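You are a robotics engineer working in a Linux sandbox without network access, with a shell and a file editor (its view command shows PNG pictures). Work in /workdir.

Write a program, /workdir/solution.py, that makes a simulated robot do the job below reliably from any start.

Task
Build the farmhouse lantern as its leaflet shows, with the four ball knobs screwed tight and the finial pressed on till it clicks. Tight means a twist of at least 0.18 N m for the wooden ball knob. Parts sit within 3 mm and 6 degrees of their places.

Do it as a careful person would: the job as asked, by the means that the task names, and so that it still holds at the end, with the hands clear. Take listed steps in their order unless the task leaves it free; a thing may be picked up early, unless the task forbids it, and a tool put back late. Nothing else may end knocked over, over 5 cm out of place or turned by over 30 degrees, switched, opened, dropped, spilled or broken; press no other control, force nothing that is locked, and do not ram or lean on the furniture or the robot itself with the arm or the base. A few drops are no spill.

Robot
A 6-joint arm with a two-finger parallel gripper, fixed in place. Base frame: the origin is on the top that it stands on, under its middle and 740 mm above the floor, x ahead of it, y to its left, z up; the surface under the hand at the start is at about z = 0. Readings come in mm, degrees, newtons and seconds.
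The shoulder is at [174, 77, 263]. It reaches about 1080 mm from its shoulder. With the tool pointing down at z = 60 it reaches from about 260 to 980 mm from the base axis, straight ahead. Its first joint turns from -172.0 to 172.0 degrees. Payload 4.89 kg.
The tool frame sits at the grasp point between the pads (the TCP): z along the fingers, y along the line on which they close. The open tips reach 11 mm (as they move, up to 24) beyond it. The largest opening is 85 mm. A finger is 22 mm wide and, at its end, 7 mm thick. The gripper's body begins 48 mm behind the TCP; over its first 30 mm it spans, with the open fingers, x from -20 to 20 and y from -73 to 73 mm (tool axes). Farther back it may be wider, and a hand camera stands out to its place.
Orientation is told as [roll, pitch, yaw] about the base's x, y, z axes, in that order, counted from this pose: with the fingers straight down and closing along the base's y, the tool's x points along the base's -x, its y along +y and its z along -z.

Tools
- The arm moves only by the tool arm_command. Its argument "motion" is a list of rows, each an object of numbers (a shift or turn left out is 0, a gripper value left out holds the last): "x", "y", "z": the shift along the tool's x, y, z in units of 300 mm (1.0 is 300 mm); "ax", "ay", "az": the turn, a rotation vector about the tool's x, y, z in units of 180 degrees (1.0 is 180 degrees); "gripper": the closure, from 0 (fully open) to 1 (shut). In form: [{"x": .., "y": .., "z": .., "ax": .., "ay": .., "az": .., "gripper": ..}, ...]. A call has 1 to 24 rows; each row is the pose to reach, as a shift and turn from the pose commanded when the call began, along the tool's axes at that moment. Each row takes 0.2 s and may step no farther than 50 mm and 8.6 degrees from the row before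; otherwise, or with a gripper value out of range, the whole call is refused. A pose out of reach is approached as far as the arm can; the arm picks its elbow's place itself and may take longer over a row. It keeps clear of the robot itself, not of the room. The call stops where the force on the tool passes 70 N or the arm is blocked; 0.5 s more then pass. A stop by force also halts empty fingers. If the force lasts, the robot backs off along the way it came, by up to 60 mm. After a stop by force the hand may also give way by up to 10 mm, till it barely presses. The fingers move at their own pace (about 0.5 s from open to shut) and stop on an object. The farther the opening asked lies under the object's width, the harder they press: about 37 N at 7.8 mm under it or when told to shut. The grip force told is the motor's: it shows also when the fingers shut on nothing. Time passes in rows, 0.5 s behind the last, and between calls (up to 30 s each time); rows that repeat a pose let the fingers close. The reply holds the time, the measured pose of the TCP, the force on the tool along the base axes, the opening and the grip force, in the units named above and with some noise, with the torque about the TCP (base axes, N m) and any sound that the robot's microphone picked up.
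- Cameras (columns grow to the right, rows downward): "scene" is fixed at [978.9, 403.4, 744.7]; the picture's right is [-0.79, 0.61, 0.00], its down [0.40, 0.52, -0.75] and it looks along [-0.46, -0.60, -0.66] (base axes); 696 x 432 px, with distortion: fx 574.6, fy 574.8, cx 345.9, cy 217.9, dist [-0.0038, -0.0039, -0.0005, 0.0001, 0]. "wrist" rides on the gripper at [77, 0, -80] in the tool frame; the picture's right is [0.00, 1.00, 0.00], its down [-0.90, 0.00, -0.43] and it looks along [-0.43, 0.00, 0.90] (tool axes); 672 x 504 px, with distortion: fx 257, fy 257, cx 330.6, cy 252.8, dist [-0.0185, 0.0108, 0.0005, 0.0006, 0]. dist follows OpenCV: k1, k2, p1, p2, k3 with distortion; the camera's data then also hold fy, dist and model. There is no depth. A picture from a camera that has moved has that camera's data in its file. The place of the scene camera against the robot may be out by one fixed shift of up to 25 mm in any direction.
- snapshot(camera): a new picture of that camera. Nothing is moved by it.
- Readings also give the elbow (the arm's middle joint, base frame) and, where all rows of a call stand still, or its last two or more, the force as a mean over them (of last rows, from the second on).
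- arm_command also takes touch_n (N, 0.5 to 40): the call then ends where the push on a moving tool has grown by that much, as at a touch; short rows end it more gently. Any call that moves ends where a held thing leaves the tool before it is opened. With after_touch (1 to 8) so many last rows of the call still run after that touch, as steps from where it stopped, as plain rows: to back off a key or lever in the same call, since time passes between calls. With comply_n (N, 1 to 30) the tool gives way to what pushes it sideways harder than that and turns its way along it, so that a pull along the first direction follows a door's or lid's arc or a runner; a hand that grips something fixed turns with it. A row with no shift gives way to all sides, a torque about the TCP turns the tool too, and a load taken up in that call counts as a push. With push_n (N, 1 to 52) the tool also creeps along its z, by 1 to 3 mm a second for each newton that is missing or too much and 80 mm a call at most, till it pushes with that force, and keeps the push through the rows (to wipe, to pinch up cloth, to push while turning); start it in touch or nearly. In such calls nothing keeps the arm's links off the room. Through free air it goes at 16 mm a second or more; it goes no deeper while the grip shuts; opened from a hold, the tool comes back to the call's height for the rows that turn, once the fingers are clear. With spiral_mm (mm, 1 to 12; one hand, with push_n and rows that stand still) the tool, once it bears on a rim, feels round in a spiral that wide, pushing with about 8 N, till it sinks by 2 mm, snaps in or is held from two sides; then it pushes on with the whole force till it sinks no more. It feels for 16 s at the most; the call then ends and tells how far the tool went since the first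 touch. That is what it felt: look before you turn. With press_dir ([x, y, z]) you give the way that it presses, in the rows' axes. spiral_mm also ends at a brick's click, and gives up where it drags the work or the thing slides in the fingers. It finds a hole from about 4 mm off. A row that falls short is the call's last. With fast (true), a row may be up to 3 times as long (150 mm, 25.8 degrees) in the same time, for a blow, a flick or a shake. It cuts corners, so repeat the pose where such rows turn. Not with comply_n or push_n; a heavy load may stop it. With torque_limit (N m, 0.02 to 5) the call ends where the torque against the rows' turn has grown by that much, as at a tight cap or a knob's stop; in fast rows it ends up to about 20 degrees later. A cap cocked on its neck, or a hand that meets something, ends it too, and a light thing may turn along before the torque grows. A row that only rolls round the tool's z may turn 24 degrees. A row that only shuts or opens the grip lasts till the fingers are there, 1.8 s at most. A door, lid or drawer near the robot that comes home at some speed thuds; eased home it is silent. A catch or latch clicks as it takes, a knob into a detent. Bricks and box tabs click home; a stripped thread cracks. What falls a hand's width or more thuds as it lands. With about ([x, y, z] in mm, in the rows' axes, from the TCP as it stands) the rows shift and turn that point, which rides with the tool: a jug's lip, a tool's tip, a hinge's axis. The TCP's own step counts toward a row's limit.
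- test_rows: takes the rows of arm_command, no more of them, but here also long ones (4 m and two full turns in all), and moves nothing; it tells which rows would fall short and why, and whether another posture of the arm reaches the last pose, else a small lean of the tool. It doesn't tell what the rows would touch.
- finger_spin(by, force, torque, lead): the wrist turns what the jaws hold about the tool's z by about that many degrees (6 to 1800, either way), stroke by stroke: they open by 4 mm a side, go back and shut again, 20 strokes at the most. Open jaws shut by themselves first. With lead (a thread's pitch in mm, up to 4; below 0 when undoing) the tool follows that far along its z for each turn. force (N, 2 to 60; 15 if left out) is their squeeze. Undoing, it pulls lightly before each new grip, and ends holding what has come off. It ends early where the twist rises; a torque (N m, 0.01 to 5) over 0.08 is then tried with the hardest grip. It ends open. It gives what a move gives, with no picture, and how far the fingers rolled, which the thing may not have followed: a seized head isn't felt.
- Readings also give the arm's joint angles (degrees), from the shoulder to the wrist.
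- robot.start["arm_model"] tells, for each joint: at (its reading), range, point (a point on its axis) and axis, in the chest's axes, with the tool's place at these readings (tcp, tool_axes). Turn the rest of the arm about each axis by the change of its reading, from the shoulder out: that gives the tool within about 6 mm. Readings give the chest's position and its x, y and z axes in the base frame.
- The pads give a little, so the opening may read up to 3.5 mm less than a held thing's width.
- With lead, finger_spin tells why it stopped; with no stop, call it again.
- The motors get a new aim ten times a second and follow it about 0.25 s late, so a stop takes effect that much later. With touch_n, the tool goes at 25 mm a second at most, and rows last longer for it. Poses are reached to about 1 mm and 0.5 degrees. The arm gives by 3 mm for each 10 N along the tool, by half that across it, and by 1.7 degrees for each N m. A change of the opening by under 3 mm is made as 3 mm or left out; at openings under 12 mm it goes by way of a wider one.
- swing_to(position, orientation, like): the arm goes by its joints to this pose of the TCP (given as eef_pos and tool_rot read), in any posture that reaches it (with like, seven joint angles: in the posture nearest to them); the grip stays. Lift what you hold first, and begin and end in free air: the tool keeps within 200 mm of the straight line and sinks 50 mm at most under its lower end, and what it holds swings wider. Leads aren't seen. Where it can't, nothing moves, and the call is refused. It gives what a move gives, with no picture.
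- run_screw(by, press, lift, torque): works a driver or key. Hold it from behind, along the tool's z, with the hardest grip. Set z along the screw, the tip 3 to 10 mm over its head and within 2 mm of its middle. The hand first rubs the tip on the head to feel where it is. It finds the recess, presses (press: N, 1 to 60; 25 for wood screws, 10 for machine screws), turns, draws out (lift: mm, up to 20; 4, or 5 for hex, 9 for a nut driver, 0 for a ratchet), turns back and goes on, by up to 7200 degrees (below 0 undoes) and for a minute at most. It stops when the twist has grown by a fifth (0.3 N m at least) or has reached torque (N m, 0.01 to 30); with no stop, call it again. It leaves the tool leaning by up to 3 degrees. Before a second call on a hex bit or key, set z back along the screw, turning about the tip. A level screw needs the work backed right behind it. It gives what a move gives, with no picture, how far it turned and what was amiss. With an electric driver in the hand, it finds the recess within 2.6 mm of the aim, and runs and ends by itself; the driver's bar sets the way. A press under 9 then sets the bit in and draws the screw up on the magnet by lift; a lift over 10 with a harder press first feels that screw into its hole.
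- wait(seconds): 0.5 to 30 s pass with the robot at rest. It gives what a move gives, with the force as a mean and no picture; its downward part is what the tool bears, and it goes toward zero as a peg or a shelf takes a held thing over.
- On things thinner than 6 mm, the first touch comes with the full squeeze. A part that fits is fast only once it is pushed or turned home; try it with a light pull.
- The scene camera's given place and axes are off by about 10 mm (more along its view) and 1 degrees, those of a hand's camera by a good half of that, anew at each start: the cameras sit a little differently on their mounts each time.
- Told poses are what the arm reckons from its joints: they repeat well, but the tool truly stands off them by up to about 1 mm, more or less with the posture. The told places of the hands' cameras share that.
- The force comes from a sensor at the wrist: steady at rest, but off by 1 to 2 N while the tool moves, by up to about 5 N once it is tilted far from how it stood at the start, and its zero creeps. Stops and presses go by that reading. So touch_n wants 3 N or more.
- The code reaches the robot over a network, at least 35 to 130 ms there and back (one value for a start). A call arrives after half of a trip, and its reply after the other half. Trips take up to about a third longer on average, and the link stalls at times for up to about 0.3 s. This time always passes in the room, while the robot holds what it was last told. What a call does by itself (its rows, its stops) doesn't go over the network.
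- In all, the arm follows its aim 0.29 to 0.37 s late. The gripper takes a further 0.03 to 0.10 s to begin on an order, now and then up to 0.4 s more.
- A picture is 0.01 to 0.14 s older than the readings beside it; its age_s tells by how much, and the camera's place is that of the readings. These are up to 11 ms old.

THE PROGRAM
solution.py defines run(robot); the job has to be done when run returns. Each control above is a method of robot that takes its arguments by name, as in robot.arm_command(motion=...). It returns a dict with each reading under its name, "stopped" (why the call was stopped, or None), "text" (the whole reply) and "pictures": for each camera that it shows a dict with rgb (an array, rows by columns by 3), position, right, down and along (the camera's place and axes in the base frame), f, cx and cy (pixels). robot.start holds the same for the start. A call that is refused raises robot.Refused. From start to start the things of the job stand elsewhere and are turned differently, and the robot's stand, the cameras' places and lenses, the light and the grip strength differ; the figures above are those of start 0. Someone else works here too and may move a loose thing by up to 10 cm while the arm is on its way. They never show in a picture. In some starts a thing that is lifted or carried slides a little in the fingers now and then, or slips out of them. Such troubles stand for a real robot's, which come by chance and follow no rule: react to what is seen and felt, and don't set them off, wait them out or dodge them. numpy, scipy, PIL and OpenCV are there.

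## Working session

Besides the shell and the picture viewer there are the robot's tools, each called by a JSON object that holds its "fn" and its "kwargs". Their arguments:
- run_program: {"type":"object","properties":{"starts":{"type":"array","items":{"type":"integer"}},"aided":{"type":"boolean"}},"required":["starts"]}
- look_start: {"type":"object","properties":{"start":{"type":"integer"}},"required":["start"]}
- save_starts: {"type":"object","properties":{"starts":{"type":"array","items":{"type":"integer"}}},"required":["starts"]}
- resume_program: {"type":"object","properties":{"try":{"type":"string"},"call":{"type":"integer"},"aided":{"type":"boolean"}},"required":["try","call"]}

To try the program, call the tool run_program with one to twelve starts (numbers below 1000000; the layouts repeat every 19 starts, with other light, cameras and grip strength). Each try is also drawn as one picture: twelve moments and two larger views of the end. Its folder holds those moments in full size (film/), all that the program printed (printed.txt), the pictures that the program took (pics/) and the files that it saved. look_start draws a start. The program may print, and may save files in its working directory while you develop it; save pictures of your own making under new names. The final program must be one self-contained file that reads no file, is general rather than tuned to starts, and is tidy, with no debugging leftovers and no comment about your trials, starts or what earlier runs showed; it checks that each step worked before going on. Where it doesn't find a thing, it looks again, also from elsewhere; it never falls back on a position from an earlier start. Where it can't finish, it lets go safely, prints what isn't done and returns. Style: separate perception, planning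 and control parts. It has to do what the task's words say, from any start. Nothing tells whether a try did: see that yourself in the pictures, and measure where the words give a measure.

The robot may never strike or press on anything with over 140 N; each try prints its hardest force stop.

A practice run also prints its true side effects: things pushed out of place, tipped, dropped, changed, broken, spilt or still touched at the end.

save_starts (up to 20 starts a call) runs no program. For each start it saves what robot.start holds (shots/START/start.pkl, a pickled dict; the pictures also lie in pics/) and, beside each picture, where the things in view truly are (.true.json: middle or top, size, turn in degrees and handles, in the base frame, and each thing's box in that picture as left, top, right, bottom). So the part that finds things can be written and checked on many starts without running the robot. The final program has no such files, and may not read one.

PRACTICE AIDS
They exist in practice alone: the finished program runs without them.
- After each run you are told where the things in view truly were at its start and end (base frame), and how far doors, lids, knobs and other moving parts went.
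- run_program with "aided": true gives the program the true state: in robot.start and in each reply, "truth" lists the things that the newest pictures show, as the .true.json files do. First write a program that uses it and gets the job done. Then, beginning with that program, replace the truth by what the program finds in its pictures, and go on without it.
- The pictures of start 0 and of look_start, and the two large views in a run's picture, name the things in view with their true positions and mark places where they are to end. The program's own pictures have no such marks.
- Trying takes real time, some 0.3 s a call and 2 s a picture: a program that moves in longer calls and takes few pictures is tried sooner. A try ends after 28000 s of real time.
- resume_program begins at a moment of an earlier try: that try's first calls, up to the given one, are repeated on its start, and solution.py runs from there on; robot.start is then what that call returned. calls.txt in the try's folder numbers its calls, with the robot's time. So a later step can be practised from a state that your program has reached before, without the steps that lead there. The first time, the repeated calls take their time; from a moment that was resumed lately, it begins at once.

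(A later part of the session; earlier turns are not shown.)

```bash
cd /workdir; cat src/30_room.py src/40_arm.py
```

```text
# ======================================================================================================================
# Planning
# ======================================================================================================================

APPROACH = 70.0               # the last stretch to a part runs this far along the fingers


def backed(tool, distance):
    return shifted(tool, -distance * tool[:3, 2])


class Chain:
    """The arm's joints, as the robot describes them."""
    SWING_LIMIT = -105.5      # beyond this angle of the first joint the forearm nears the post on the stand
    ELBOW_RANGE = (12.0, 157.0)
    SPARE = np.array([5, 5, 0, 5, 5, 12])
    THIN, THICK = 53.0, 70.0  # radii that hold the links and the wrist's first housing, with a margin

    def __init__(self, start):
        model, chest = start["arm_model"], pose(start["chest position"], np.array(start["chest axes"]).T)
        used = np.flatnonzero(np.any(model["axis"], axis=1))
        self.rest, self.limits = np.array(model["at"])[used], np.array(model["range"])[used]
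        self.limits += np.c_[self.SPARE, -self.SPARE]
        self.limits[0, 0], self.limits[2] = self.SWING_LIMIT, self.ELBOW_RANGE
        self.points = apply(chest, np.array(model["point"])[used])
        self.axes = unit(np.array(model["axis"])[used] @ chest[:3, :3].T)
        self.tool = chest @ pose(model["tcp"], Rotation.from_matrix(np.array(model["tool_axes"]).T).as_matrix())
        self.hub = self.points[0] * (1, 1, 0)
        self.hand_length = (self.tool[:3, 3] - self.points[4]) @ self.tool[:3, 2]

    def forward(self, joints):
        """The tool's pose, and a point on and the direction of each joint's axis."""
        frame, points, axes = np.eye(4), [], []
        for point, axis, angle in zip(self.points, self.axes, joints - self.rest):
            points.append(apply(frame, point))
            axes.append(frame[:3, :3] @ axis)
            frame = frame @ about(point, spin(axis, angle))
        return frame @ self.tool, np.array(points), np.array(axes)

    def wrist(self, tool):
        """Bearing and reach of the point where the last two axes meet."""
        place = backed(tool, self.hand_length)[:3, 3] - self.hub
        return np.array([heading(place), np.hypot(*place[:2])])

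    def angles(self, target):
        """Joint angles for a pose in the posture of the start, or None."""
        joints, swing = self.rest.copy(), wrap(self.wrist(target)[0] - self.wrist(self.tool)[0])
        joints[0] += swing
        joints[-1] += swing - wrap(hand_yaw(target) - hand_yaw(self.tool))
        for _ in range(25):
            tool, points, axes = self.forward(joints)
            error = np.r_[target[:3, 3] - tool[:3, 3], 5 * turn_of(target @ inv(tool))]
            if np.linalg.norm(error) < 1:
                return np.r_[joints[:-1], wrap(joints[-1])]
            slopes = np.c_[np.radians(np.cross(axes, tool[:3, 3] - points)), 5 * axes].T
            step = np.linalg.solve(slopes.T @ slopes + 0.05 * np.eye(len(joints)), slopes.T @ error)
            joints += step * min(1, 25 / abs(step).max())
        return None

    def links(self, target):
        """Balls (x, y, z, radius) that hold the forearm and the wrist at a pose; None if the arm would meet itself."""
        joints = self.angles(target)
        if joints is None or (joints < self.limits[:, 0]).any() or (joints > self.limits[:, 1]).any() or joints[4] < 20:
            return None
        points = self.forward(joints)[1]
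        hand = np.linspace(target[:3, 3], backed(target, self.hand_length)[:3, 3], 6)
        if np.linalg.norm(hand - points[1], axis=1).min() < 155 or np.linalg.norm(points[3] - self.hub - 150 * EZ) < 180:
            return None
        elbow, first, second, flange = points[2:]
        spans = [(elbow, first + 32 * unit(first - elbow), self.THIN, 15),
                 (first + 25 * unit(first - second), second + 10 * unit(second - first), self.THICK, 8),
                 (second, hand[-1], self.THIN, 5), (hand[-1], flange, self.THIN, 5)]
        return np.vstack([np.linspace((*a, radius), (*b, radius), count) for a, b, radius, count in spans])


def grazes(balls, obstacles):
    high = obstacles[obstacles[:, 2] > (balls[:, 2] - balls[:, 3]).min()]
    return bool(len(high)) and (cKDTree(high, balanced_tree=False).query(balls[:, :3])[0] < balls[:, 3]).any()


class Room:
    """What is known of the table: the fixtures, the lantern so far and the loose parts."""
    PLATE = Part(Shape("the stand's plate", [Block((364, 436), 38, 70)], [], 70, 285, BASE.tone), pose(-30 * EX))
    STAND = np.vstack([apply(PLATE.pose, PLATE.shape.solids[0].surface(6.0)),
                       Lathe([(0, 0), (150, 0), (150, 38), (0, 38)]).surface(10.0),
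                       Lathe([(0, 72), (36, 72), (36, 800), (0, 800)], (-153, -145)).surface(12.0)])
    FAR, FLOOR_GAP = 25.0, 0.4
    TALLEST_LOOSE = 95.0
    WALLS = np.array([-215.0, -660.0])      # the arm stays at greater x and y than these

    def __init__(self, chain, fixtures, parts):
        self.chain, self.fixtures = chain, fixtures
        self.base = next(part for part in parts if part.shape is BASE)
        self.loose = [part for part in parts if part.shape is not BASE]
        self.built = []
        self.threaded = None      # a part that is on the lantern, while its step is not yet done
        self.shunned = []         # poses that failed, each with the tool's axes that mattered

    def seat(self, step):
        return Part(step.shape, self.base.pose @ step.seat)

    @property
    def lantern(self):
        return [self.base] + [self.seat(step) for step in self.built]

    @property
    def landmark(self):
        """The part of the lantern that shows best from above."""
        return [part for part in self.lantern if part.shape in (BASE, ROOF)][-1]

    @property
    def parts(self):
        return self.lantern + self.loose + ([self.threaded] if self.threaded else [])

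    @property
    def surroundings(self):
        """Places on the table at the lantern's four sides."""
        return [self.base.at(0, *115 * level(way)[:2]) * (1, 1, 0) for way in range(0, 360, 90)]

    def is_propped(self, part):
        """Whether a loose part lies against the lantern or on top of another part."""
        return any(other.distance(part.surface).min() < 9 and (other not in self.loose or other.middle[2] < part.middle[2] - 3)
                   for other in self.near(part.middle, part.shape.radius + part.shape.height) if other is not part)

    def missing(self):
        return {shape: count - sum(part.shape is shape for part in self.parts) for shape, count in KIT.items()}

    def without(self, part):
        """The room as it would be with a part taken out that is not yet built in."""
        other = copy.copy(self)
        other.loose = [loose for loose in self.loose if loose is not part]
        other.threaded = None if part is self.threaded else self.threaded
        return other

    def near(self, place, reach):
        return [part for part in self.parts if np.linalg.norm((part.middle - place)[:2]) < reach + part.shape.radius]

    def obstacles(self, place, reach=420.0):
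        points = np.vstack([self.STAND, self.fixtures.points] + [part.surface for part in self.near(place, reach)])
        return points[np.linalg.norm(points[:, :2] - place[:2], axis=1) < reach]

    def hand_gap(self, tool, opening, obstacles):
        """The least distance of the hand from the obstacles, FAR at the most; mat and table count only at a touch."""
        corners, hulls = hand_hulls(round(opening))
        local = apply(inv(tool), obstacles)
        close = ((local > corners.min(0) - self.FAR) & (local < corners.max(0) + self.FAR)).all(1)
        gaps = np.min([(local[close] @ planes[:, :3].T + planes[:, 3]).max(1) for planes in hulls], axis=0)
        on_mat = obstacles[close, 2] == FLOORS[1]
        corners = apply(tool, corners)
        if min(corners[:, 2].min() - FLOORS[0], gaps[on_mat].min(initial=self.FAR)) < self.FLOOR_GAP:
            return 0.0
        return min(gaps[~on_mat].min(initial=self.FAR), (corners[:, :2] - self.WALLS).min())

    def reachable(self, tool, obstacles, rear_gap=95.0):
        """Whether the arm can hold this pose with its links clear of everything, and so far from the wall behind it."""
        if any(np.linalg.norm((tool - bad)[:3, 3]) < 12 and all(angle_between(tool[:3, k], bad[:3, k]) < 7 for k in axes)
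               for bad, axes in self.shunned):
            return False
        links = self.chain.links(tool)
        return (links is not None and (links[:, :3] - (*self.WALLS, 20) > (rear_gap, 50, 50)).all()
                and not grazes(links, obstacles))

    def accessible(self, place):
        """Whether the arm can bring the hand down upright over a place."""
        obstacles = self.obstacles(place)
        return any(self.reachable(pose((*place[:2], 25), hand_down(yaw)), obstacles) for yaw in (0, -90))

    def way_gap(self, tool, opening, obstacles, needed):
        """The hand's least gap at a pose and on its way there; 0 if that is under what is needed, or out of reach."""
        above = backed(tool, APPROACH)
        stages = [backed(tool, back) for back in (0, 20, 45)] + [shifted(above, up * EZ) for up in (0, 45, 90)]
        gap = self.FAR
        for stage in stages:
            gap = min(gap, self.hand_gap(stage, opening, obstacles))
            if gap < needed:
                return 0.0
        return gap if all(self.reachable(stages[index], obstacles) for index in (0, 3, 5)) else 0.0

    def route(self, start, goal, opening, held=None):
        """Key poses from one pose to another: up, round the robot above all that is on the way, and down."""
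        chain, turn = self.chain, wrap(hand_yaw(goal) - hand_yaw(start))
        first, last = chain.angles(start), chain.angles(goal)
        if first is not None and last is not None:
            by_joints = (last - first)[0] - (last - first)[-1]
            turn = by_joints + wrap(turn - by_joints)
        leans = [turn_of(end[:3, :3] @ hand_down(hand_yaw(end)).T) for end in (start, goal)]
        count = int(max(np.linalg.norm((goal - start)[:2, 3]) / 38, (abs(turn) + np.linalg.norm(leans[1] - leans[0])) / 7.5)) + 2
        load = np.vstack([hand_hulls(round(opening))[0]] + ([held.surface[::5]] if held else []))
        arc = []
        for (bearing, reach), lean, yaw in zip(np.linspace(chain.wrist(start), chain.wrist(goal), count),
                                               np.linspace(*leans, count), hand_yaw(start) + np.linspace(0, turn, count)):
            rot = spin(lean) @ hand_down(yaw)
            wrist = chain.hub + reach * level(bearing)
            wrist[1] = max(wrist[1], min(backed(end, chain.hand_length)[1, 3] for end in (start, goal)) - 15)
            frame = pose(wrist + chain.hand_length * rot[:, 2] * (1, 1, 0), rot)
            arc.append(shifted(frame, (*np.maximum(self.WALLS - apply(frame, load)[:, :2].min(0), 0), 0)))
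        obstacles = self.obstacles((start + goal)[:3, 3] / 2, np.linalg.norm((goal - start)[:2, 3]) / 2 + 320)[::2]
        obstacles = obstacles[(obstacles[:, 2] > FLOORS[1]) & (obstacles[:, 2] < 320)]
        lantern = np.vstack([part.surface for part in self.near(self.base.middle, 50)])
        heights = np.zeros(len(arc))
        for index, frame in enumerate(arc):
            for points in (apply(frame, load[load[:, 2] > -60]), apply(frame, load[load[:, 2] <= -60])):
                under = ((obstacles[:, :2] > points[:, :2].min(0) - 18) & (obstacles[:, :2] < points[:, :2].max(0) + 18)).all(1)
                top = max(obstacles[under, 2].max(initial=0) + 20, self.TALLEST_LOOSE + 8)
                heights[index] = max(heights[index], top - points[:, 2].min())
            for _ in range(6):
                links = chain.links(shifted(frame, (heights[index] - 15) * EZ))
                if links is None or not grazes(links, lantern):
                    break
                heights[index] += 25
        heights = ndimage.maximum_filter1d(heights, 3)
        heights[[0, -1]] = np.maximum(heights[[0, -1]], (start[2, 3], goal[2, 3]))
        heights = (heights - 35 * abs(np.arange(len(arc)) - np.arange(len(arc))[:, None])).max(1)
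        heights = np.minimum(np.maximum.accumulate(heights), np.maximum.accumulate(heights[::-1])[::-1])
        return [shifted(frame, height * EZ) for frame, height in zip(arc, heights)] + [goal]


# ======================================================================================================================
# Control
# ======================================================================================================================

class Arm:
    """Moves the hand, and keeps track of the pose that the robot was last told."""
    ROWS, ROW_TURN = 22, 7.6

    def __init__(self, robot):
        self.robot = robot
        self.clicked = False      # whether a click was heard
        self.hindered = False     # whether a link met something in the last move, or its reach ran out
        self.note(robot.start)
        self.aim = self.tool
        self.camera = Camera(robot.start["pictures"]["wrist"], self.tool)

    def note(self, reply):
        self.reply, self.opening = reply, reply["opening"]
        self.clicked |= bool(re.search("heard:.*(click|snap)", reply["text"]))
        self.tool = pose(reply["eef_pos"], Rotation.from_euler("xyz", reply["tool_rot"], degrees=True).as_matrix() @ FINGERS_DOWN)

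    @property
    def yaw(self):
        return hand_yaw(self.tool)

    def rows(self, poses):
        rows, turn = [], np.zeros(3)
        for step in inv(self.aim) @ np.array(poses):
            short = turn_of(step)
            turn = min((short, short - 360 * unit(short)), key=lambda option: np.linalg.norm(option - turn))
            rows.append(dict(zip(("x", "y", "z", "ax", "ay", "az"), np.r_[step[:3, 3] / 300, turn / 180].tolist())))
        return rows

    def call(self, control, **arguments):
        try:
            return getattr(self.robot, control)(**arguments)
        except self.robot.Refused as refusal:
            raise Trouble(f"the robot refused a call: {refusal}") from refusal

    def can_follow(self, keys):
        """Whether the robot finds the way through the key poses within its reach."""
        keys = keys[::-(len(keys) // 20 + 1)][::-1]
        text = self.call("test_rows", motion=self.rows(keys))["text"]
        if "fall short" in text: trace("test", text, keys[-1][:3, 3])  #D
        return "fall short" not in text

    def send(self, poses, opening=None, **options):
        """Sends one call; gives the reason if the hand did not get to the last pose."""
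        rows = self.rows(poses)
        if opening is not None:
            rows[0]["gripper"] = float(np.clip((FULL_OPENING - opening) / 86, 0, 1)) if opening else 1.0
        way = np.linalg.norm((poses[-1] - self.aim)[:3, 3])
        self.note(self.call("arm_command", motion=rows, **options))
        self.aim = poses[-1]
        error = np.r_[(self.tool - self.aim)[:3, 3], turn_of(self.tool @ inv(self.aim))]
        text = self.reply["text"]
        self.hindered = "leant on" in text or (abs(error).max() > 3 and "out of reach" in text)
        stopped = self.reply["stopped"] or ("it was hindered" if self.hindered else None)
        trace("rows", len(rows), opening, options, self.tool[:3, 3], "err", error, "F", self.reply["force"], "op", self.opening, stopped, extras(self.reply))  #D
        loaded = np.linalg.norm(self.reply["force"]) > 6
        if stopped or (abs(error).max() > 3 and not loaded):
            self.aim = self.tool
        elif way > 1.5 and not loaded:
            self.aim = nudged(self.aim, error * np.repeat((0.25 if way < 100 else 0.6, 0.5), 3))
        return stopped

    def through(self, *keys, pace=45.0, opening=None, **options):
        """Goes in straight lines through the key poses, so many mm a row; gives the reason if it was stopped."""
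        poses = [self.aim]
        for key in keys:
            step = np.r_[(key - poses[-1])[:3, 3], turn_of(key @ inv(poses[-1]))]
            count = int(np.ceil(max(np.linalg.norm(step[:3]) / pace, np.linalg.norm(step[3:]) / self.ROW_TURN) - 1e-3))
            poses += [nudged(poses[-1], step * share) for share in np.linspace(0, 1, count + 1)[1:]]
        poses = poses[1:] + [keys[-1]] * (1 if options else 2)
        for first in range(0, len(poses), self.ROWS):
            stopped = self.send(poses[first:first + self.ROWS], opening if first == 0 else None, **options)
            if stopped:
                return stopped
        return None

    def set_opening(self, opening):
        """Opens or shuts the fingers; 0 shuts them hard."""
        self.send([self.aim] * 2, opening)

    def look(self):
        picture = self.call("snapshot", camera="wrist")["pictures"]["wrist"]
        return View(self.camera, picture, self.tool[:3, 3], self.opening)

    def screw(self, degrees, torque, pitch):
        """Turns what is between the fingers, and leaves them open; gives the twist at which it stopped, or 0."""
        self.note(self.call("finger_spin", by=degrees, force=15, torque=torque, lead=pitch))
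        self.aim = self.tool
        trace("spin", degrees, torque, self.tool[:3, 3], self.yaw, "F", self.reply["force"], "M", self.reply["moment"], "op", self.opening, self.reply["stopped"], extras(self.reply))  #D
        reason = self.reply["stopped"] or ""
        told = re.search(r"at about ([\d.]+) N m", reason)
        return torque if "torque asked for" in reason else float(told[1]) if told else 0.0
```

```bash
cd /workdir; cat src/31_plans.py
```

```text
LEAST_GAP = 2.5
POKE_OPENING = 5.0            # of the fingers, when they push or draw with their tips
NUDGE_OPENING = 14.0          # the same with room for a rod between them


@dataclass
class Grasp:
    """A hold on a part."""
    hand: np.ndarray          # in the part's frame
    width: float
    opening: float
    merit: float
    skew: np.ndarray          # of the hand while it closes; the pads then roll the part square

    def tool(self, part):
        return part.pose @ self.skew @ self.hand


def holds(point, rot, depth, width, merit, roll=0):
    """Grasps of one point with the tips that far beyond it, with a wide and a narrow opening."""
    hand = pose(point, rot) @ pose((0, 0, depth - tip_reach(width)))
    return [Grasp(hand, width, min(width + spare, FULL_OPENING), merit + spare / 4, about(point, spin(EX, roll)))
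            for spare in (18, 10)]


def top_grasps(part, leans, shifts=(0,), raises=(0, 3), rolls=(0,)):
    """Holds on a standing part; only a rail can be taken off its middle, or with the hand rolled to a side."""
    grip, grasps = GRIPS[part.shape], []
    if part.shape is not RAIL:
        shifts = rolls = (0,)
    for turn, lean, shift, higher, roll in itertools.product(grip.turns, leans, shifts, raises, rolls):
        sine, aslant = np.sin(np.radians(lean)), 0.21 * abs(roll)
        point = shift * EX - 7 * sine * level(turn) + (grip.tips + higher + 11 * abs(sine) + aslant) * EZ
        if grip.tips + higher + 2 * aslant < part.shape.height - 4:
            grasps += holds(point, hand_down(turn, lean), 0, grip.width,
                            -2 * higher - abs(lean) / 3 - abs(shift) / 5 - abs(roll) / 2, roll)
    return grasps


def side_grasps(part, new_tilt):
    """Holds across a round part that does not stand; the hand's lean is shared between now and the new tilt."""
    grip = GRIPS[part.shape]
    return [grasp for off in (0, -5, 5, -10, 10, -20, 20, -32, 32, -45, 45) for turn in (0, 180)
            for depth in (1.3, 2.5, 4, 6, 9, 13) if depth < grip.width / 2 and abs(part.tilt - new_tilt) / 2 + abs(off) < 62
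            for grasp in holds((0, 0, grip.waist), spin(EY, off - (part.tilt + new_tilt) / 2) @ hand_down(turn), depth,
                               grip.width, 3 * np.log(depth) - abs(off) / 8)]


def end_grasps(part):
    """Holds on the two ends of a lying spindle or candle; the tips stay short of the candle's flame."""
    length, depths = (WAX, (-7,)) if part.shape is CANDLE else (SPINDLE.height, (1.3, 5))
    return [grasp for turn in (90, 270) for lean in range(-45, 46, 15) for shift in (0, -4, 4) for depth in depths
            for grasp in holds((0, shift, length / 2), spin(EY, -90) @ hand_down(turn, lean), depth, length,
                               depth / 2 - abs(lean) / 8 - abs(shift) / 2)]


def ball_grasps(part):
    """Holds on a knob from any side, however it lies."""
    back = part.pose[:3, :3].T
    return [grasp for yaw in range(0, 360, 10) for lean in range(-48, 49, 12) for shift in (0, -4, 4)
            for grasp in holds(KNOB.height / 2 * EZ + back @ level(yaw) * shift, back @ hand_down(yaw, lean), 4,
                               KNOB.height, -abs(lean) / 5 - abs(shift))]


def edge_grasps(part):
    """Holds on the faces of a rail that stands on its narrow side."""
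    side = np.sign(part.pose[2, 1])
    return [grasp for turn in (0, 180) for lean in (0, -15, 15, -30, 30) for shift in (0, -20, 20)
            for grasp in holds((shift, 7 * side, RAIL.height / 2), spin(EX, -90 * side) @ hand_down(turn, lean), 4,
                               RAIL.height, -abs(lean) / 2 - abs(shift) / 5)]


def best_grasp(room, part, grasps, yaw, usable=None):
    """The grasp with the best mix of merit, room for the hand and a short turn from yaw; None if there is none."""
    obstacles, best = room.without(part).obstacles(part.middle), None
    grasps = [grasp for grasp in grasps if angle_between(grasp.tool(part)[:3, 2], -EZ) < 66]
    for grasp in grasps:
        grasp.merit -= abs(wrap(hand_yaw(grasp.tool(part)) - yaw)) / 90
    for grasp in sorted(grasps, key=lambda option: -option.merit):
        tool = grasp.tool(part)
        needed = max(LEAST_GAP, best.merit - grasp.merit if best else 0)
        if needed < 10 and room.hand_gap(tool, grasp.width, obstacles) > LEAST_GAP:
            gap = min(room.way_gap(tool, grasp.opening, obstacles, needed), 10)
            if gap > needed and (usable is None or usable(grasp)):
                grasp.merit += gap
                best = grasp
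    return best


def seated_hand(room, step, held, turn):
    """The hand's pose with the held part on its seat, turned so far about the seat's axis."""
    return room.seat(step).pose @ pose(rot=spin(EZ, turn)) @ inv(held.pose)


def release_height(room, step, tool):
    """How far short of the seat the hand has to let go, and its gap there; the gap is 0 if it has no room."""
    obstacles = room.obstacles(room.base.middle)
    for short in np.arange(0, step.rise - 20, 3.0) if step.shape is RAIL else (0,):
        gap = room.hand_gap(shifted(tool, short * room.base.axis), GRIPS[step.shape].width + 8, obstacles)
        if gap > (3 if step.shape is RAIL else 1):
            return short, gap
    return 0, 0.0


def seating(room, step, held, yaw):
    """The best turn about the seat's axis in which to set the held part on; None if none will do."""
    obstacles, best, best_merit = room.obstacles(room.base.middle), None, -np.inf
    for turn in GRIPS[step.shape].turns:
        tool = seated_hand(room, step, held, turn)
        short, gap = release_height(room, step, tool)
        merit = min(gap, 10 if short == 0 else 3) - short / 3 - abs(wrap(hand_yaw(tool) - yaw)) / 90
        if gap and merit > best_merit and all(room.reachable(shifted(tool, up * room.base.axis), obstacles, rear_gap=72)
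                                              for up in (short, max(ROD_TOP - step.seat[2, 3], 0) + 40)):
            best, best_merit = turn, merit
    return best


def direct_grasp(room, part, step, yaw):
    """A grasp with which the part can go straight on to the lantern."""
    if part.tilt > STANDING:
        return None
    grasps = top_grasps(part, (0, -12, 12) if part.shape in (RAIL, ROOF) else (0,), (0, -18, 18))
    return best_grasp(room, part, grasps, yaw,
                      lambda grasp: seating(room, step, Part(part.shape, inv(grasp.hand)), yaw) is not None)


def detours(part):
    """Ways to bring a part into a better state, best first: grasps, and the turn in which to set it down."""
    if part.shape is RAIL and abs(part.pose[2, 1]) > 0.7:
        yield edge_grasps(part), spin(EX, 46 * np.sign(part.pose[2, 1]))
    elif part.tilt <= STANDING or part.shape in (RAIL, ROOF):
        yield top_grasps(part, (0, -12, 12, -24, 24), (0, -25, 25)), np.eye(3)
        yield top_grasps(part, range(-48, 49, 12), (0, -25, 25, -45, 45), (0, 3, 6.8), (0, -8, 8, -15, 15)), np.eye(3)
    else:
        yield side_grasps(part, 0), np.eye(3)
        yield side_grasps(part, 90), spin(EY, 90)
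    if part.shape in (SPINDLE, CANDLE):
        yield end_grasps(part), spin(EY, 90)
    if part.shape is KNOB:
        yield ball_grasps(part), part.pose[:3, :3]


def clears_floor(shape, rot, grasp):
    """Whether the hand stays above the floor when it sets the part down turned like rot."""
    tool = resting(shape, rot, np.zeros(3)).pose @ grasp.hand
    return apply(tool, hand_hulls(round(grasp.width))[0])[:, 2].min() > 1.0


def landing(room, part, grasp, rot, yaw):
    """The part as it would rest, turned like rot, on another flat place where the hand has room; or None."""
    shape, fixtures = part.shape, room.fixtures
    spots = apply(fixtures.mat_frame, [(x, y, FLOORS[1]) for x in np.arange(-fixtures.mat_half[0], fixtures.mat_half[0], 25)
                                       for y in np.arange(-fixtures.mat_half[1], fixtures.mat_half[1], 25)])
    things = room.obstacles(part.middle, 2000)
    things = things[things[:, 2] > FLOORS[1]]
    space = np.minimum(cKDTree(things[:, :2]).query(spots[:, :2])[0], fixtures.inside_mat(spots) + 25)
    reach = np.linalg.norm(spots - room.chain.hub, axis=1)
    cost = (np.linalg.norm(spots - part.middle, axis=1) / 5 - np.minimum(space - shape.radius, 110)
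            + np.maximum(abs(reach - 570) - 150, 0) + np.maximum(220 - spots[:, 0], 0))
    order, free = np.argsort(cost), (space > 40) & (np.linalg.norm((spots - part.middle)[:, :2], axis=1) > 35)
    for spot in filter(room.accessible, spots[order[free[order]]][:90]):
        obstacles = room.obstacles(spot)
        options = [resting(shape, spin(EZ, turn) @ rot, spot) for turn in range(0, 360, 30)]
        for down in sorted(options, key=lambda option: abs(wrap(hand_yaw(option.pose @ grasp.hand) - yaw))):
            if (fixtures.inside_mat(down.surface).min() > 8 and down.distance(things).min() > 20
                    and room.way_gap(down.pose @ grasp.hand, grasp.width + 8, obstacles, 12) and handy(room, down, yaw)):
                return down
    return None


def handy(room, part, yaw):
    """Whether a part that was set down can be taken again: from above if it stands, to be stood up if it lies."""
    if part.tilt < STANDING:
        return best_grasp(room, part, top_grasps(part, (0,)), yaw) is not None
    if abs(part.tilt - 90) < 30:
        grasps = [grasp for grasp in side_grasps(tidied(part), 0) if clears_floor(part.shape, np.eye(3), grasp)]
        return best_grasp(room, tidied(part), grasps, yaw) is not None
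    return True


def plan_pick(room, part, step, yaw):
    """How to take a part: a grasp, and where to set it down if it can't go straight on to the lantern; or None."""
    room = room.without(part)
    grasp = step and direct_grasp(room, part, step, yaw)
    if grasp:
        return grasp, None
    for grasps, rot in detours(part):
        grasp = best_grasp(room, part, [grasp for grasp in grasps if clears_floor(part.shape, rot, grasp)], yaw)
        down = grasp and landing(room, part, grasp, rot, hand_yaw(grasp.tool(part)))
        if down:
            return grasp, down
    return None


def way_out(room, part, tool):
    """The level shift after which a gripped part rises most freely past the things round it."""
    obstacles = room.obstacles(part.middle, 250)
    things = obstacles[(obstacles[:, 2] > FLOORS[1]) & (part.distance(obstacles, 0) < 200)]

    def gap(*shifts):
        return min(part.distance(things - shift, 12).min(initial=12) for shift in shifts)

    def merit(shift):
        return gap(*(shift + up * EZ for up in range(25, 190, 15))) - np.linalg.norm(shift) / 15

    best = np.zeros(3)
    least, best_merit = min(gap(4 * EZ), 3) - 1, merit(best)
    for ahead in map(level, range(0, 360, 30)) if best_merit < 3 else ():
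        for shift in (far * ahead for far in range(8, 90, 8)):
            if gap(shift + 4 * EZ) < least or room.hand_gap(shifted(tool, shift + 4 * EZ), GRIPS[part.shape].width, obstacles) < 1:
                break
            if merit(shift) > best_merit:
                best, best_merit = shift, merit(shift)
    return best


def finger_tips(opening):
    return box_corners((-11, -opening / 2 - 7, 0), (11, opening / 2 + 7, tip_reach(opening)))


def poke(point, rot, opening):
    """The pose of the hand, so turned, with the lowest corner or edge of its finger tips at a point."""
    corners = finger_tips(opening) @ rot.T
    return pose(point - corners[corners[:, 2] < corners[:, 2].min() + 0.1].mean(0), rot)


def plan_nudge(room, rail, seat, yaw):
    """For a rail that has jammed askew on its rods: poses that touch its higher end and push it home; or None."""
    obstacles, options = room.without(rail).obstacles(rail.middle), []
    end = 1 if rail.pose[:3, 0] @ seat.axis > 0 else -1
    for along, way, lean, turn in itertools.product((25, 58), range(0, 360, 15), (25, 37, 50), range(0, 360, 90)):
        hand = poke((end * along, 0, RAIL.height), spin(level(way + 90), lean) @ hand_down(way + turn), NUDGE_OPENING)
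        last = seat.pose @ hand
        gap = room.hand_gap(last, NUDGE_OPENING, obstacles)
        if gap > LEAST_GAP:
            first = shifted(last, (rail.at(RAIL.height, end * along) - seat.at(RAIL.height, end * along)) @ seat.axis * seat.axis)
            options.append((min(gap, 6) + along / 15 - lean / 20 - abs(wrap(hand_yaw(last) - yaw)) / 90, first, last))
    for _, first, last in sorted(options, key=lambda option: -option[0]):
        if all(room.way_gap(tool, NUDGE_OPENING, obstacles, LEAST_GAP) for tool in (shifted(first, 8 * seat.axis), last)):
            return first, last
    return None


def towed(rail, hole, pull):
    """A rail after one of its holes was drawn along; the other end trails."""
    end = hole + pull
    tail = 2 * rail.at(RAIL.height) - hole
    for place in np.linspace(hole, end, 8):
        tail = place + 2 * ROD_OFFSET * unit((tail - place) * (1, 1, 0))
    return Part(RAIL, pose((end + tail) / 2 - RAIL.height * EZ, spin(EZ, heading(end - tail))))


def plan_tow(room, rail, step, yaw):
    """For a rail that can't be gripped: a pose with a finger's corner in its hole, and a pull that frees it; or None."""
    room = room.without(rail)
    obstacles, options = room.obstacles(rail.middle), []
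    things = obstacles[obstacles[:, 2] > FLOORS[1]]
    for end, way, turn in itertools.product((-ROD_OFFSET, ROD_OFFSET), range(0, 360, 20), range(45, 360, 90)):
        hole, rot = rail.at(RAIL.height, end), spin(level(way + 90), 40) @ hand_down(way + turn)
        hole[2] = room.fixtures.floor(hole) + RAIL.height
        tool = poke(hole, rot, POKE_OPENING)
        gap = room.way_gap(tool, POKE_OPENING, obstacles, LEAST_GAP)
        for pull in (far * level(way + aside) for aside in (0, -25, 25, -50, 50) for far in (60, 100) if gap):
            after = towed(rail, hole, pull)
            if room.fixtures.floor(hole + pull) == room.fixtures.floor(hole):
                merit = min(gap, 6) * 3 + min(after.distance(things, 60).min(), 50) - abs(wrap(hand_yaw(tool) - yaw)) / 90
                options.append((merit, tool, pull, after))
    for _, tool, pull, after in sorted(options, key=lambda option: -option[0])[:40]:
        if (all(room.way_gap(shifted(tool, share * pull), POKE_OPENING, obstacles, LEAST_GAP) for share in (0.25, 0.5, 0.75, 1))
                and plan_pick(room, after, step, yaw)):
            return tool, pull, after
    return None


def free_shifts(room, part):
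    """Level shifts along which a part can slide to an open place within reach, shortest first."""
    things, shifts, floor = room.obstacles(part.middle, 250 + part.shape.radius), [], room.fixtures.floor
    things = things[(things[:, 2] > FLOORS[1]) & (things[:, 2] < part.surface[:, 2].max() + 60)]
    least = min(part.distance(things).min(initial=6), 6) - 1.5
    for ahead in map(level, range(0, 360, 10)):
        for far in range(10, 181, 10):
            after = part.moved(pose(far * ahead))
            gap = after.distance(things, 60).min(initial=60)
            if gap < least or floor(after.middle) > floor(part.middle) or room.fixtures.inside_mat(after.middle) < -120:
                break
            if gap > 28 and room.accessible(after.middle):
                shifts.append((far + 10) * ahead)
                break
    return sorted(shifts, key=np.linalg.norm)


def plan_shove(room, part):
    """For any part that can't be gripped: a pose with the finger tips behind it, and a push that frees it; or None."""
    room = room.without(part)
    obstacles, low = room.obstacles(part.middle, 320), np.r_[part.middle[:2], room.fixtures.floor(part.middle) + 4]
    for shift, aside in itertools.product(free_shifts(room, part), (0, -7, 7, -13, 13)):
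        ahead, way = unit(shift), heading(shift)
        rear = low + (((part.surface - low) @ ahead).min() - 5) * ahead + aside * level(way + 90)
        for side, lean, turn in itertools.product((0, -40, 40, -75, 75, -125, 125, 180), (25, 45), range(0, 360, 90)):
            tool = poke(rear, spin(level(way + side - 90), lean) @ hand_down(way + turn), POKE_OPENING)
            tool = shifted(tool, -((apply(tool, finger_tips(POKE_OPENING)) - rear) @ ahead).max() * ahead)
            if (all(room.way_gap(shifted(tool, share * shift), POKE_OPENING, obstacles, LEAST_GAP) for share in (0, 0.5, 1))
                    and room.way_gap(tool, POKE_OPENING, part.surface, LEAST_GAP)):
                return tool, shift, part.moved(pose(shift - 5 * ahead))
    return None


def easiest(room, step, yaw):
    """The loose part that suits the step best, or None; one that would get in the way later comes first."""
    def ease(part):
        grasp, far = direct_grasp(room, part, step, yaw), np.linalg.norm(part.middle - room.base.middle)
        return room.is_propped(part), (grasp.merit if grasp else -30) + 20 * part.score - far / 100

    parts = [part for part in room.loose if part.shape is step.shape]
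    return max(parts, key=ease) if len(parts) > 1 else next(iter(parts), None)


def look_poses(room, place, yaw, distance, views, screens):
    """Yields poses from which the camera sees a place past the screens, from another side than in the views so far."""
    obstacles = room.obstacles(place)
    options = [(abs(turn) / 15 + lean / 10 + farther / 15,
                backed(pose(place, spin(level(side), lean) @ hand_down(yaw + turn)), distance + farther))
               for turn in (0, -45, 45, -90, 90, -135, 135, 180) for lean in (0, 20, 36) for farther in (0, 45, 100)
               for side in range(0, 360, 45 if lean else 360)]
    for _, tool in sorted(options, key=lambda option: option[0]):
        sight = apply(tool, CAMERA_PLACE) - place
        if (angle_between(sight, EZ) < 48 and all(angle_between(sight, view.eye - place) > 25 for view in views)
                and all(screen.distance(place + unit(sight) * SIGHT_STEPS[4:, None]).min() > 10 for screen in screens)
                and room.hand_gap(tool, FULL_OPENING, obstacles) > 15 and room.reachable(tool, obstacles)):
            yield tool
```

```bash
cd /workdir; grep -n -E "TROUBLE|plan |tow|examine|look about|step|DROP|drop" runs/035_start11/log.txt | cut -c1-220 | head -120; ls runs/035_start11 | grep ck | tr '\n' ' '
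```

```text
42:[35] examine cup [ 454.1 -445.2   19.5] tilt 0.0 hd 0.0 sc 0.74 -> cup [ 453.3 -444.5   19.4] tilt 0.0 hd 0.0 sc 0.71 2
43:[35] plan cup [ 453.3 -444.5   19.4] tilt 0.0 hd 0.0 sc 0.71 merit 14 lean 0 None
69:[63] examine candle [ 317.5 -421.6   50.4] tilt 0.0 hd -0.0 sc 0.69 -> candle [ 316.9 -421.3   50.8] tilt 0.0 hd -0.0 sc 0.67 2
70:[63] plan candle [ 316.9 -421.3   50.8] tilt 0.0 hd -0.0 sc 0.67 merit 14 lean 0 None
78:[73] DROP at 106.08 [ 364.3 -319.4  272.4] ['heard: thud']
80:[74] TROUBLE the candle slipped out of the fingers
94:[107] examine rail [ 196.  -283.4   15.5] tilt 0.5 hd 0.9 sc 0.89 -> rail [ 195.7 -283.3   15.5] tilt 2.1 hd 1.0 sc 0.86 4
95:[107] examine spindle [ 392.  -403.3   48.9] tilt 0.0 hd -0.0 sc 0.74 -> spindle [ 391.7 -403.1   49.1] tilt 0.0 hd -0.0 sc 0.65 4
96:[107] examine spindle [ 448.4 -360.5   48.9] tilt 0.0 hd -0.0 sc 0.79 -> spindle [ 447.9 -360.    49.2] tilt 0.0 hd -0.0 sc 0.63 4
97:[107] look about [ 363.8 -319.4    0. ] ['candle [ 341.9 -460.5   33.3] tilt 89.1 hd -89.4 sc 0.69']
100:[113] examine candle [ 341.9 -460.5   33.3] tilt 89.1 hd -89.4 sc 0.69 -> candle [ 341.8 -460.2   33.5] tilt 89.2 hd -89.1 sc 0.74 2
101:[113] plan candle [ 341.8 -460.2   33.5] tilt 89.2 hd -89.1 sc 0.74 merit 21 lean 0 candle [ 305.4 -394.2   33.9] tilt 90.0 hd -30.0 sc 0.00
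116:[132] examine candle [ 305.4 -394.2   33.9] tilt 90.0 hd -30.0 sc 1.00 -> candle [ 305.2 -393.9   33.4] tilt 90.1 hd -30.3 sc 0.77 2
117:[132] plan candle [ 305.2 -393.9   33.4] tilt 90.1 hd -30.3 sc 0.77 merit 15 lean 35 candle [ 230.  -370.5   51. ] tilt 0.0 hd 150.0 sc 0.00
133:[152] examine candle [ 230.  -370.5   51. ] tilt 0.0 hd -0.0 sc 1.00 -> candle [ 230.5 -371.2   51. ] tilt 0.0 hd 0.0 sc 0.66 2
134:[152] plan candle [ 230.5 -371.2   51. ] tilt 0.0 hd 0.0 sc 0.66 merit 14 lean 0 None
155:[176] examine rail [ 566.2 -277.5   15.9] tilt 1.2 hd 176.9 sc 0.89 -> rail [ 565.9 -277.4   16.2] tilt 2.2 hd 176.9 sc 0.86 2
156:[176] plan rail [ 565.9 -277.4   16.2] tilt 2.2 hd 176.9 sc 0.86 merit 14 lean 2 None
161:[181] TROUBLE the fingers met something on the way to the rail
173:[207] examine rail [ 542.6 -177.7   15.6] tilt 0.1 hd 23.8 sc 0.88 -> rail [ 542.  -177.6   15.5] tilt 0.8 hd 23.7 sc 0.87 4
174:[207] examine rail [ 567.2 -334.5   16.1] tilt 1.4 hd 175.9 sc 0.89 -> rail [ 566.8 -334.3   16. ] tilt 0.2 hd 175.9 sc 0.88 4
175:[207] examine spindle [ 583.3 -413.2   49.3] tilt 0.0 hd -0.0 sc 0.72 -> spindle [ 582.8 -413.1   49.4] tilt 0.0 hd -0.0 sc 0.62 4
176:[207] examine knob [ 579.4 -106.9   17.2] tilt 0.0 hd -0.0 sc 0.59 -> knob [ 579.6 -106.8   15.5] tilt 0.0 hd 0.0 sc 0.49 4
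177:[207] examine spindle [ 447.9 -360.    49.2] tilt 0.0 hd -0.0 sc 0.63 -> spindle [ 447.7 -360.    48.9] tilt 0.0 hd -0.0 sc 0.61 4
178:[207] examine rail [ 565.5 -277.5   16.1] tilt 2.1 hd 176.9 sc 0.86 -> rail [ 567.3 -274.9   12.8] tilt 6.6 hd 176.0 sc 0.00 4
179:[207] look about [ 565.87 -277.42    0.  ] ['rail [ 612.3 -301.4   16.1] tilt 0.1 hd 176.8 sc 0.87']
182:[213] examine rail [ 542.  -177.6   15.5] tilt 0.8 hd 23.7 sc 0.87 -> rail [ 542.3 -177.6   15.6] tilt 0.7 hd 23.8 sc 0.88 2
183:[213] plan rail [ 542.3 -177.6   15.6] tilt 0.7 hd 23.8 sc 0.88 merit 14 lean 1 None
203:[237] examine rail [ 195.7 -283.3   15.5] tilt 2.1 hd 1.0 sc 0.86 -> rail [ 195.6 -282.9   15.5] tilt 1.5 hd 1.0 sc 0.85 2
204:[237] plan rail [ 195.6 -282.9   15.5] tilt 1.5 hd 1.0 sc 0.85 merit 14 lean 2 None
227:[263] examine rail [ 196.9 -464.4   16.1] tilt 1.3 hd 1.6 sc 0.88 -> rail [ 196.7 -464.2   16.1] tilt 1.2 hd 1.5 sc 0.81 2
228:[263] plan rail [ 196.7 -464.2   16.1] tilt 1.2 hd 1.5 sc 0.81 merit 14 lean 1 None
248:[287] examine rail [ 722.1 -140.    16.1] tilt 1.0 hd 73.2 sc 0.88 -> rail [ 722.2 -139.6   16.3] tilt 2.6 hd 73.2 sc 0.79 2
249:[287] plan rail [ 722.2 -139.6   16.3] tilt 2.6 hd 73.2 sc 0.79 merit 14 lean 3 None
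257:[298] DROP at 162.53 [ 525.7 -236.2  234.4] ['heard: thud']
259:[299] TROUBLE the rail slipped out of the fingers
271:[325] examine rail [ 566.8 -334.3   16. ] tilt 0.2 hd 175.9 sc 0.88 -> rail [ 566.9 -334.    16.2] tilt 0.1 hd 175.9 sc 0.88 4
272:[325] examine knob [ 579.6 -106.8   15.5] tilt 0.0 hd 0.0 sc 0.49 -> knob [ 580.3 -107.5   15.5] tilt 0.0 hd 0.0 sc 0.53 4
273:[325] examine spindle [ 447.7 -360.    48.9] tilt 0.0 hd -0.0 sc 0.61 -> spindle [ 447.9 -360.    49.3] tilt 0.0 hd -0.0 sc 0.56 4
274:[325] examine rail [ 612.3 -301.4   16.1] tilt 0.1 hd 176.8 sc 0.87 -> rail [ 612.5 -301.1   16.4] tilt 0.7 hd 176.9 sc 0.82 4
275:[325] look about [ 525.8 -236.1    0. ] ['rail [ 556.7 -226.5   23.1] tilt 6.7 hd 84.1 sc 0.87']
279:[334] examine rail [ 556.7 -226.5   23.1] tilt 6.7 hd 84.1 sc 0.87 -> rail [ 556.6 -226.5   22.9] tilt 6.6 hd 84.0 sc 0.87 3
280:[334] plan rail [ 556.6 -226.5   22.9] tilt 6.6 hd 84.0 sc 0.87 merit 14 lean 7 None
300:[358] examine spindle [ 391.7 -403.1   49.1] tilt 0.0 hd -0.0 sc 0.65 -> spindle [ 391.7 -402.9   49.2] tilt 0.0 hd -0.0 sc 0.66 2
301:[358] plan spindle [ 391.7 -402.9   49.2] tilt 0.0 hd -0.0 sc 0.66 merit 14 lean 0 None
322:[382] examine spindle [ 582.8 -413.1   49.4] tilt 0.0 hd -0.0 sc 0.62 -> spindle [ 583.  -412.8   49.2] tilt 0.0 hd -0.0 sc 0.66 2
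323:[382] plan spindle [ 583.  -412.8   49.2] tilt 0.0 hd -0.0 sc 0.66 merit 14 lean 0 None
331:[392] DROP at 112.24 [ 443.2 -293.6  294.5] ['heard: thud']
333:[393] TROUBLE the spindle slipped out of the fingers
343:[414] look about [ 443.6 -294.1    0. ] []
348:[426] examine rail [ 566.9 -334.    16.2] tilt 0.1 hd 175.9 sc 0.88 -> rail [ 567.  -334.4   15.9] tilt 3.2 hd 175.9 sc 0.86 4
349:[426] examine knob [ 580.3 -107.5   15.5] tilt 0.0 hd 0.0 sc 0.53 -> knob [ 580.3 -107.3   15.2] tilt 0.0 hd 0.0 sc 0.52 4
350:[426] examine spindle [ 447.9 -360.    49.3] tilt 0.0 hd -0.0 sc 0.56 -> spindle [ 445.9 -372.4   49.2] tilt 14.1 hd -93.9 sc 0.19 4
351:[426] examine rail [ 612.5 -301.1   16.4] tilt 0.7 hd 176.9 sc 0.82 -> rail [ 612.6 -301.1   16. ] tilt 0.5 hd 176.9 sc 0.88 4
352:[426] look about [ 495.71 -250.01    0.  ] ['spindle [ 446.  -341.4   20.6] tilt 90.0 hd 4.2 sc 0.77', 'spindle [ 410.6 -399.6   20.8] tilt 89.9 hd -156.5 sc 0.71']
356:[435] examine spindle [ 446.  -341.4   20.6] tilt 90.0 hd 4.2 sc 0.77 -> spindle [ 446.  -341.3   20.9] tilt 89.5 hd -175.7 sc 0.78 3
357:[435] plan spindle [ 446.  -341.3   20.9] tilt 89.5 hd -175.7 sc 0.78 merit 5 lean 15 spindle [ 230.4 -395.5   21. ] tilt 90.0 hd -150.0 sc 0.00
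375:[457] examine spindle [ 230.4 -395.5   21. ] tilt 90.0 hd -150.0 sc 1.00 -> spindle [ 230.8 -395.9   20.6] tilt 89.6 hd 28.9 sc 0.86 2
376:[457] plan spindle [ 230.8 -395.9   20.6] tilt 89.6 hd 28.9 sc 0.86 merit 20 lean 0 spindle [ 280.9 -419.7   21. ] tilt 90.0 hd 0.0 sc 0.00
393:[478] examine spindle [ 280.9 -419.7   21. ] tilt 90.0 hd 0.0 sc 1.00 -> spindle [ 281.4 -419.7   20.4] tilt 89.9 hd 0.3 sc 0.79 2
394:[478] plan spindle [ 281.4 -419.7   20.4] tilt 89.9 hd 0.3 sc 0.79 merit 19 lean 45 spindle [ 230.4 -395.5   49. ] tilt 0.0 hd 150.0 sc 0.00
410:[498] examine spindle [ 230.4 -395.5   49. ] tilt 0.0 hd -0.0 sc 1.00 -> spindle [ 230.6 -396.8   49.3] tilt 0.0 hd 0.0 sc 0.67 2
411:[498] plan spindle [ 230.6 -396.8   49.3] tilt 0.0 hd 0.0 sc 0.67 merit 14 lean 0 None
432:[522] examine spindle [ 410.6 -399.6   20.8] tilt 89.9 hd -156.5 sc 0.71 -> spindle [ 410.1 -399.5   20.5] tilt 89.6 hd 23.4 sc 0.76 2
433:[522] plan spindle [ 410.1 -399.5   20.5] tilt 89.6 hd 23.4 sc 0.76 merit 14 lean 35 spindle [ 455.8 -416.6   49. ] tilt 0.0 hd 30.0 sc 0.00
448:[541] examine spindle [ 455.8 -416.6   49. ] tilt 0.0 hd 0.0 sc 1.00 -> spindle [ 455.5 -417.1   49.3] tilt 0.0 hd 0.0 sc 0.67 2
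449:[541] plan spindle [ 455.5 -417.1   49.3] tilt 0.0 hd 0.0 sc 0.67 merit 14 lean 0 None
457:[551] DROP at 97.35 [ 355.7 -325.1  293.6] ['heard: thud']
459:[552] TROUBLE the spindle slipped out of the fingers
469:[573] look about [ 355.8 -325.1    0. ] []
474:[585] look about [ 382.23 -366.27    0.  ] ['spindle [ 402.7 -369.3   49. ] tilt 0.0 hd -0.0 sc 0.64']
477:[591] examine spindle [ 402.7 -369.3   49. ] tilt 0.0 hd -0.0 sc 0.64 -> spindle [ 402.7 -369.3   48.8] tilt 0.0 hd -0.0 sc 0.75 2
478:[591] plan spindle [ 402.7 -369.3   48.8] tilt 0.0 hd -0.0 sc 0.75 merit 14 lean 0 None
499:[615] examine spindle [  98.7 -516.6   10.6] tilt 89.5 hd -91.1 sc 0.64 -> spindle [  99.6 -516.    11.7] tilt 89.5 hd -90.9 sc 0.76 2
500:[615] plan spindle [  99.6 -516.    11.7] tilt 89.5 hd -90.9 sc 0.76 merit 19 lean 10 spindle [ 230.4 -395.5   21. ] tilt 90.0 hd -90.0 sc 0.00
515:[634] examine spindle [ 230.4 -395.5   21. ] tilt 90.0 hd -90.0 sc 1.00 -> spindle [ 231.2 -395.4   20.7] tilt 89.8 hd 90.3 sc 0.76 2
516:[634] plan spindle [ 231.2 -395.4   20.7] tilt 89.8 hd 90.3 sc 0.76 merit 21 lean 0 spindle [ 280.9 -419.7   21. ] tilt 90.0 hd 150.0 sc 0.00
531:[653] examine spindle [ 280.9 -419.7   21. ] tilt 90.0 hd 150.0 sc 1.00 -> spindle [ 281.8 -420.3   20.7] tilt 89.9 hd 149.9 sc 0.78 2
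532:[653] plan spindle [ 281.8 -420.3   20.7] tilt 89.9 hd 149.9 sc 0.78 merit 17 lean 35 spindle [ 230.4 -395.5   49. ] tilt 0.0 hd 150.0 sc 0.00
547:[672] examine spindle [ 230.4 -395.5   49. ] tilt 0.0 hd -0.0 sc 1.00 -> spindle [ 230.9 -395.9   49.4] tilt 0.0 hd 0.0 sc 0.63 2
548:[672] plan spindle [ 230.9 -395.9   49.4] tilt 0.0 hd 0.0 sc 0.63 merit 14 lean 0 None
569:[696] examine rail [268.  -83.2  10.9] tilt 6.1 hd 127.8 sc 0.87 -> rail [268.4 -82.7  11.9] tilt 5.3 hd 127.8 sc 0.81 2
570:[696] plan rail [268.4 -82.7  11.9] tilt 5.3 hd 127.8 sc 0.81 merit 6 lean 20 rail [ 230.4 -395.5   16. ] tilt 0.0 hd 120.0 sc 0.00
585:[716] examine rail [ 230.4 -395.5   16. ] tilt 0.0 hd 120.0 sc 1.00 -> rail [ 231.2 -395.5   16.1] tilt 0.1 hd 120.1 sc 0.87 2
586:[716] plan rail [ 231.2 -395.5   16.1] tilt 0.1 hd 120.1 sc 0.87 merit 14 lean 0 None
606:[740] examine rail [ 567.  -334.4   15.9] tilt 3.2 hd 175.9 sc 0.86 -> rail [ 566.9 -334.2   16.1] tilt 0.4 hd 176.0 sc 0.89 2
607:[740] plan rail [ 566.9 -334.2   16.1] tilt 0.4 hd 176.0 sc 0.89 merit 4 lean 0 rail [ 530.4 -390.3   16. ] tilt 0.0 hd 180.0 sc 0.00
622:[760] examine rail [ 530.4 -390.3   16. ] tilt 0.0 hd 180.0 sc 1.00 -> rail [ 530.6 -391.    16.5] tilt 0.6 hd -179.9 sc 0.86 2
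623:[760] plan rail [ 530.6 -391.    16.5] tilt 0.6 hd -179.9 sc 0.86 merit 14 lean 1 None
631:[771] DROP at 113.4 [ 467.8 -316.8  234.2] ['heard: thud']
633:[772] TROUBLE the rail slipped out of the fingers
645:[798] examine rail [ 612.6 -301.1   16. ] tilt 0.5 hd 176.9 sc 0.88 -> rail [ 612.6 -301.    16.5] tilt 1.0 hd 177.0 sc 0.87 3
646:[798] look about [ 467.9 -316.8    0. ] ['rail [ 485.2 -304.5   15.7] tilt 0.4 hd 88.3 sc 0.88']
649:[804] examine rail [ 612.6 -301.    16.5] tilt 1.0 hd 177.0 sc 0.87 -> rail [ 612.4 -301.1   15.8] tilt 0.4 hd 176.9 sc 0.88 2
650:[804] plan rail [ 612.4 -301.1   15.8] tilt 0.4 hd 176.9 sc 0.88 merit 14 lean 0 None
679:[834] examine rail [ 485.2 -304.5   15.7] tilt 0.4 hd 88.3 sc 0.88 -> rail [ 485.2 -304.3   15.6] tilt 1.1 hd 88.4 sc 0.86 2
680:[834] plan rail [ 485.2 -304.3   15.6] tilt 1.1 hd 88.4 sc 0.86 merit 5 lean 1 rail [ 603.6 -289.    16. ] tilt 0.0 hd 90.0 sc 0.00
695:[854] examine rail [ 603.6 -289.    16. ] tilt 0.0 hd 90.0 sc 1.00 -> rail [ 603.5 -288.9   16.3] tilt 0.3 hd 90.2 sc 0.86 2
696:[854] plan rail [ 603.5 -288.9   16.3] tilt 0.3 hd 90.2 sc 0.86 merit 14 lean 0 None
716:[878] examine rail [ 173.5 -119.1   14.1] tilt 7.2 hd 88.9 sc 0.84 -> rail [ 173.1 -119.1   14.6] tilt 7.3 hd 88.9 sc 0.79 2
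717:[878] tow True rail [ 173.1 -119.1   14.6] tilt 7.3 hd 88.9 sc 0.79 [179.16 -69.28  42.44] [-0.6   0.22 -0.77] [86.6 50.   0. ] rail [231.8 -59.4   7. ] tilt 0.0 hd 54.6 sc 0.00
719:[879] TROUBLE a pose is out of the robot's reach
729:[899] examine rail [ 173.1 -119.1   14.6] tilt 7.3 hd 88.9 sc 0.79 -> rail [ 173.2 -118.9   14.8] tilt 7.4 hd 89.0 sc 0.79 2
730:[899] TROUBLE the hand can't get at the rail
740:[919] examine rail [ 173.2 -118.9   14.8] tilt 7.4 hd 89.0 sc 0.79 -> rail [ 173.1 -119.    14.5] tilt 7.1 hd 88.8 sc 0.80 2
741:[919] TROUBLE the hand can't get at the rail
751:[939] examine rail [ 173.1 -119.    14.5] tilt 7.1 hd 88.8 sc 0.80 -> rail [ 172.9 -119.    14. ] tilt 7.1 hd 88.8 sc 0.77 2
752:[939] TROUBLE the hand can't get at the rail
762:[959] examine rail [ 172.9 -119.    14. ] tilt 7.1 hd 88.8 sc 0.77 -> rail [ 172.7 -118.7   14.1] tilt 7.1 hd 88.8 sc 0.78 2
763:[959] TROUBLE the hand can't get at the rail
773:[979] examine rail [ 172.7 -118.7   14.1] tilt 7.1 hd 88.8 sc 0.78 -> rail [ 173.5 -119.1   15.1] tilt 7.4 hd 89.0 sc 0.79 2
774:[979] TROUBLE the hand can't get at the rail
784:[999] examine rail [ 173.5 -119.1   15.1] tilt 7.4 hd 89.0 sc 0.79 -> rail [ 173.2 -119.    14.9] tilt 7.2 hd 88.9 sc 0.79 2
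785:[999] TROUBLE the hand can't get at the rail
795:[1019] examine rail [ 173.2 -119.    14.9] tilt 7.2 hd 88.9 sc 0.79 -> rail [ 173.  -119.1   14.4] tilt 7.4 hd 88.9 sc 0.78 2
796:[1019] TROUBLE the hand can't get at the rail
806:[1039] examine rail [ 173.  -119.1   14.4] tilt 7.4 hd 88.9 sc 0.78 -> rail [ 172.9 -119.1   14.6] tilt 7.3 hd 88.9 sc 0.78 2
807:[1039] TROUBLE the hand can't get at the rail
817:[1059] examine rail [ 172.9 -119.1   14.6] tilt 7.3 hd 88.9 sc 0.78 -> rail [ 173.1 -118.8   14.4] tilt 7.1 hd 88.9 sc 0.79 2
818:[1059] TROUBLE the hand can't get at the rail
ck.pkl ck029.pkl ck057.pkl ck1013.pkl ck1033.pkl ck1053.pkl ck107.pkl ck170.pkl ck207.pkl ck231.pkl ck257.pkl ck281.pkl ck325.pkl ck352.pkl ck376.pkl ck426.pkl ck516.pkl ck585.pkl ck609.pkl ck690.pkl ck734.pkl ck798.pkl ck828.pkl ck872.pkl ck893.pkl ck913.pkl ck933.pkl ck953.pkl ck973.pkl ck993.pkl 
```

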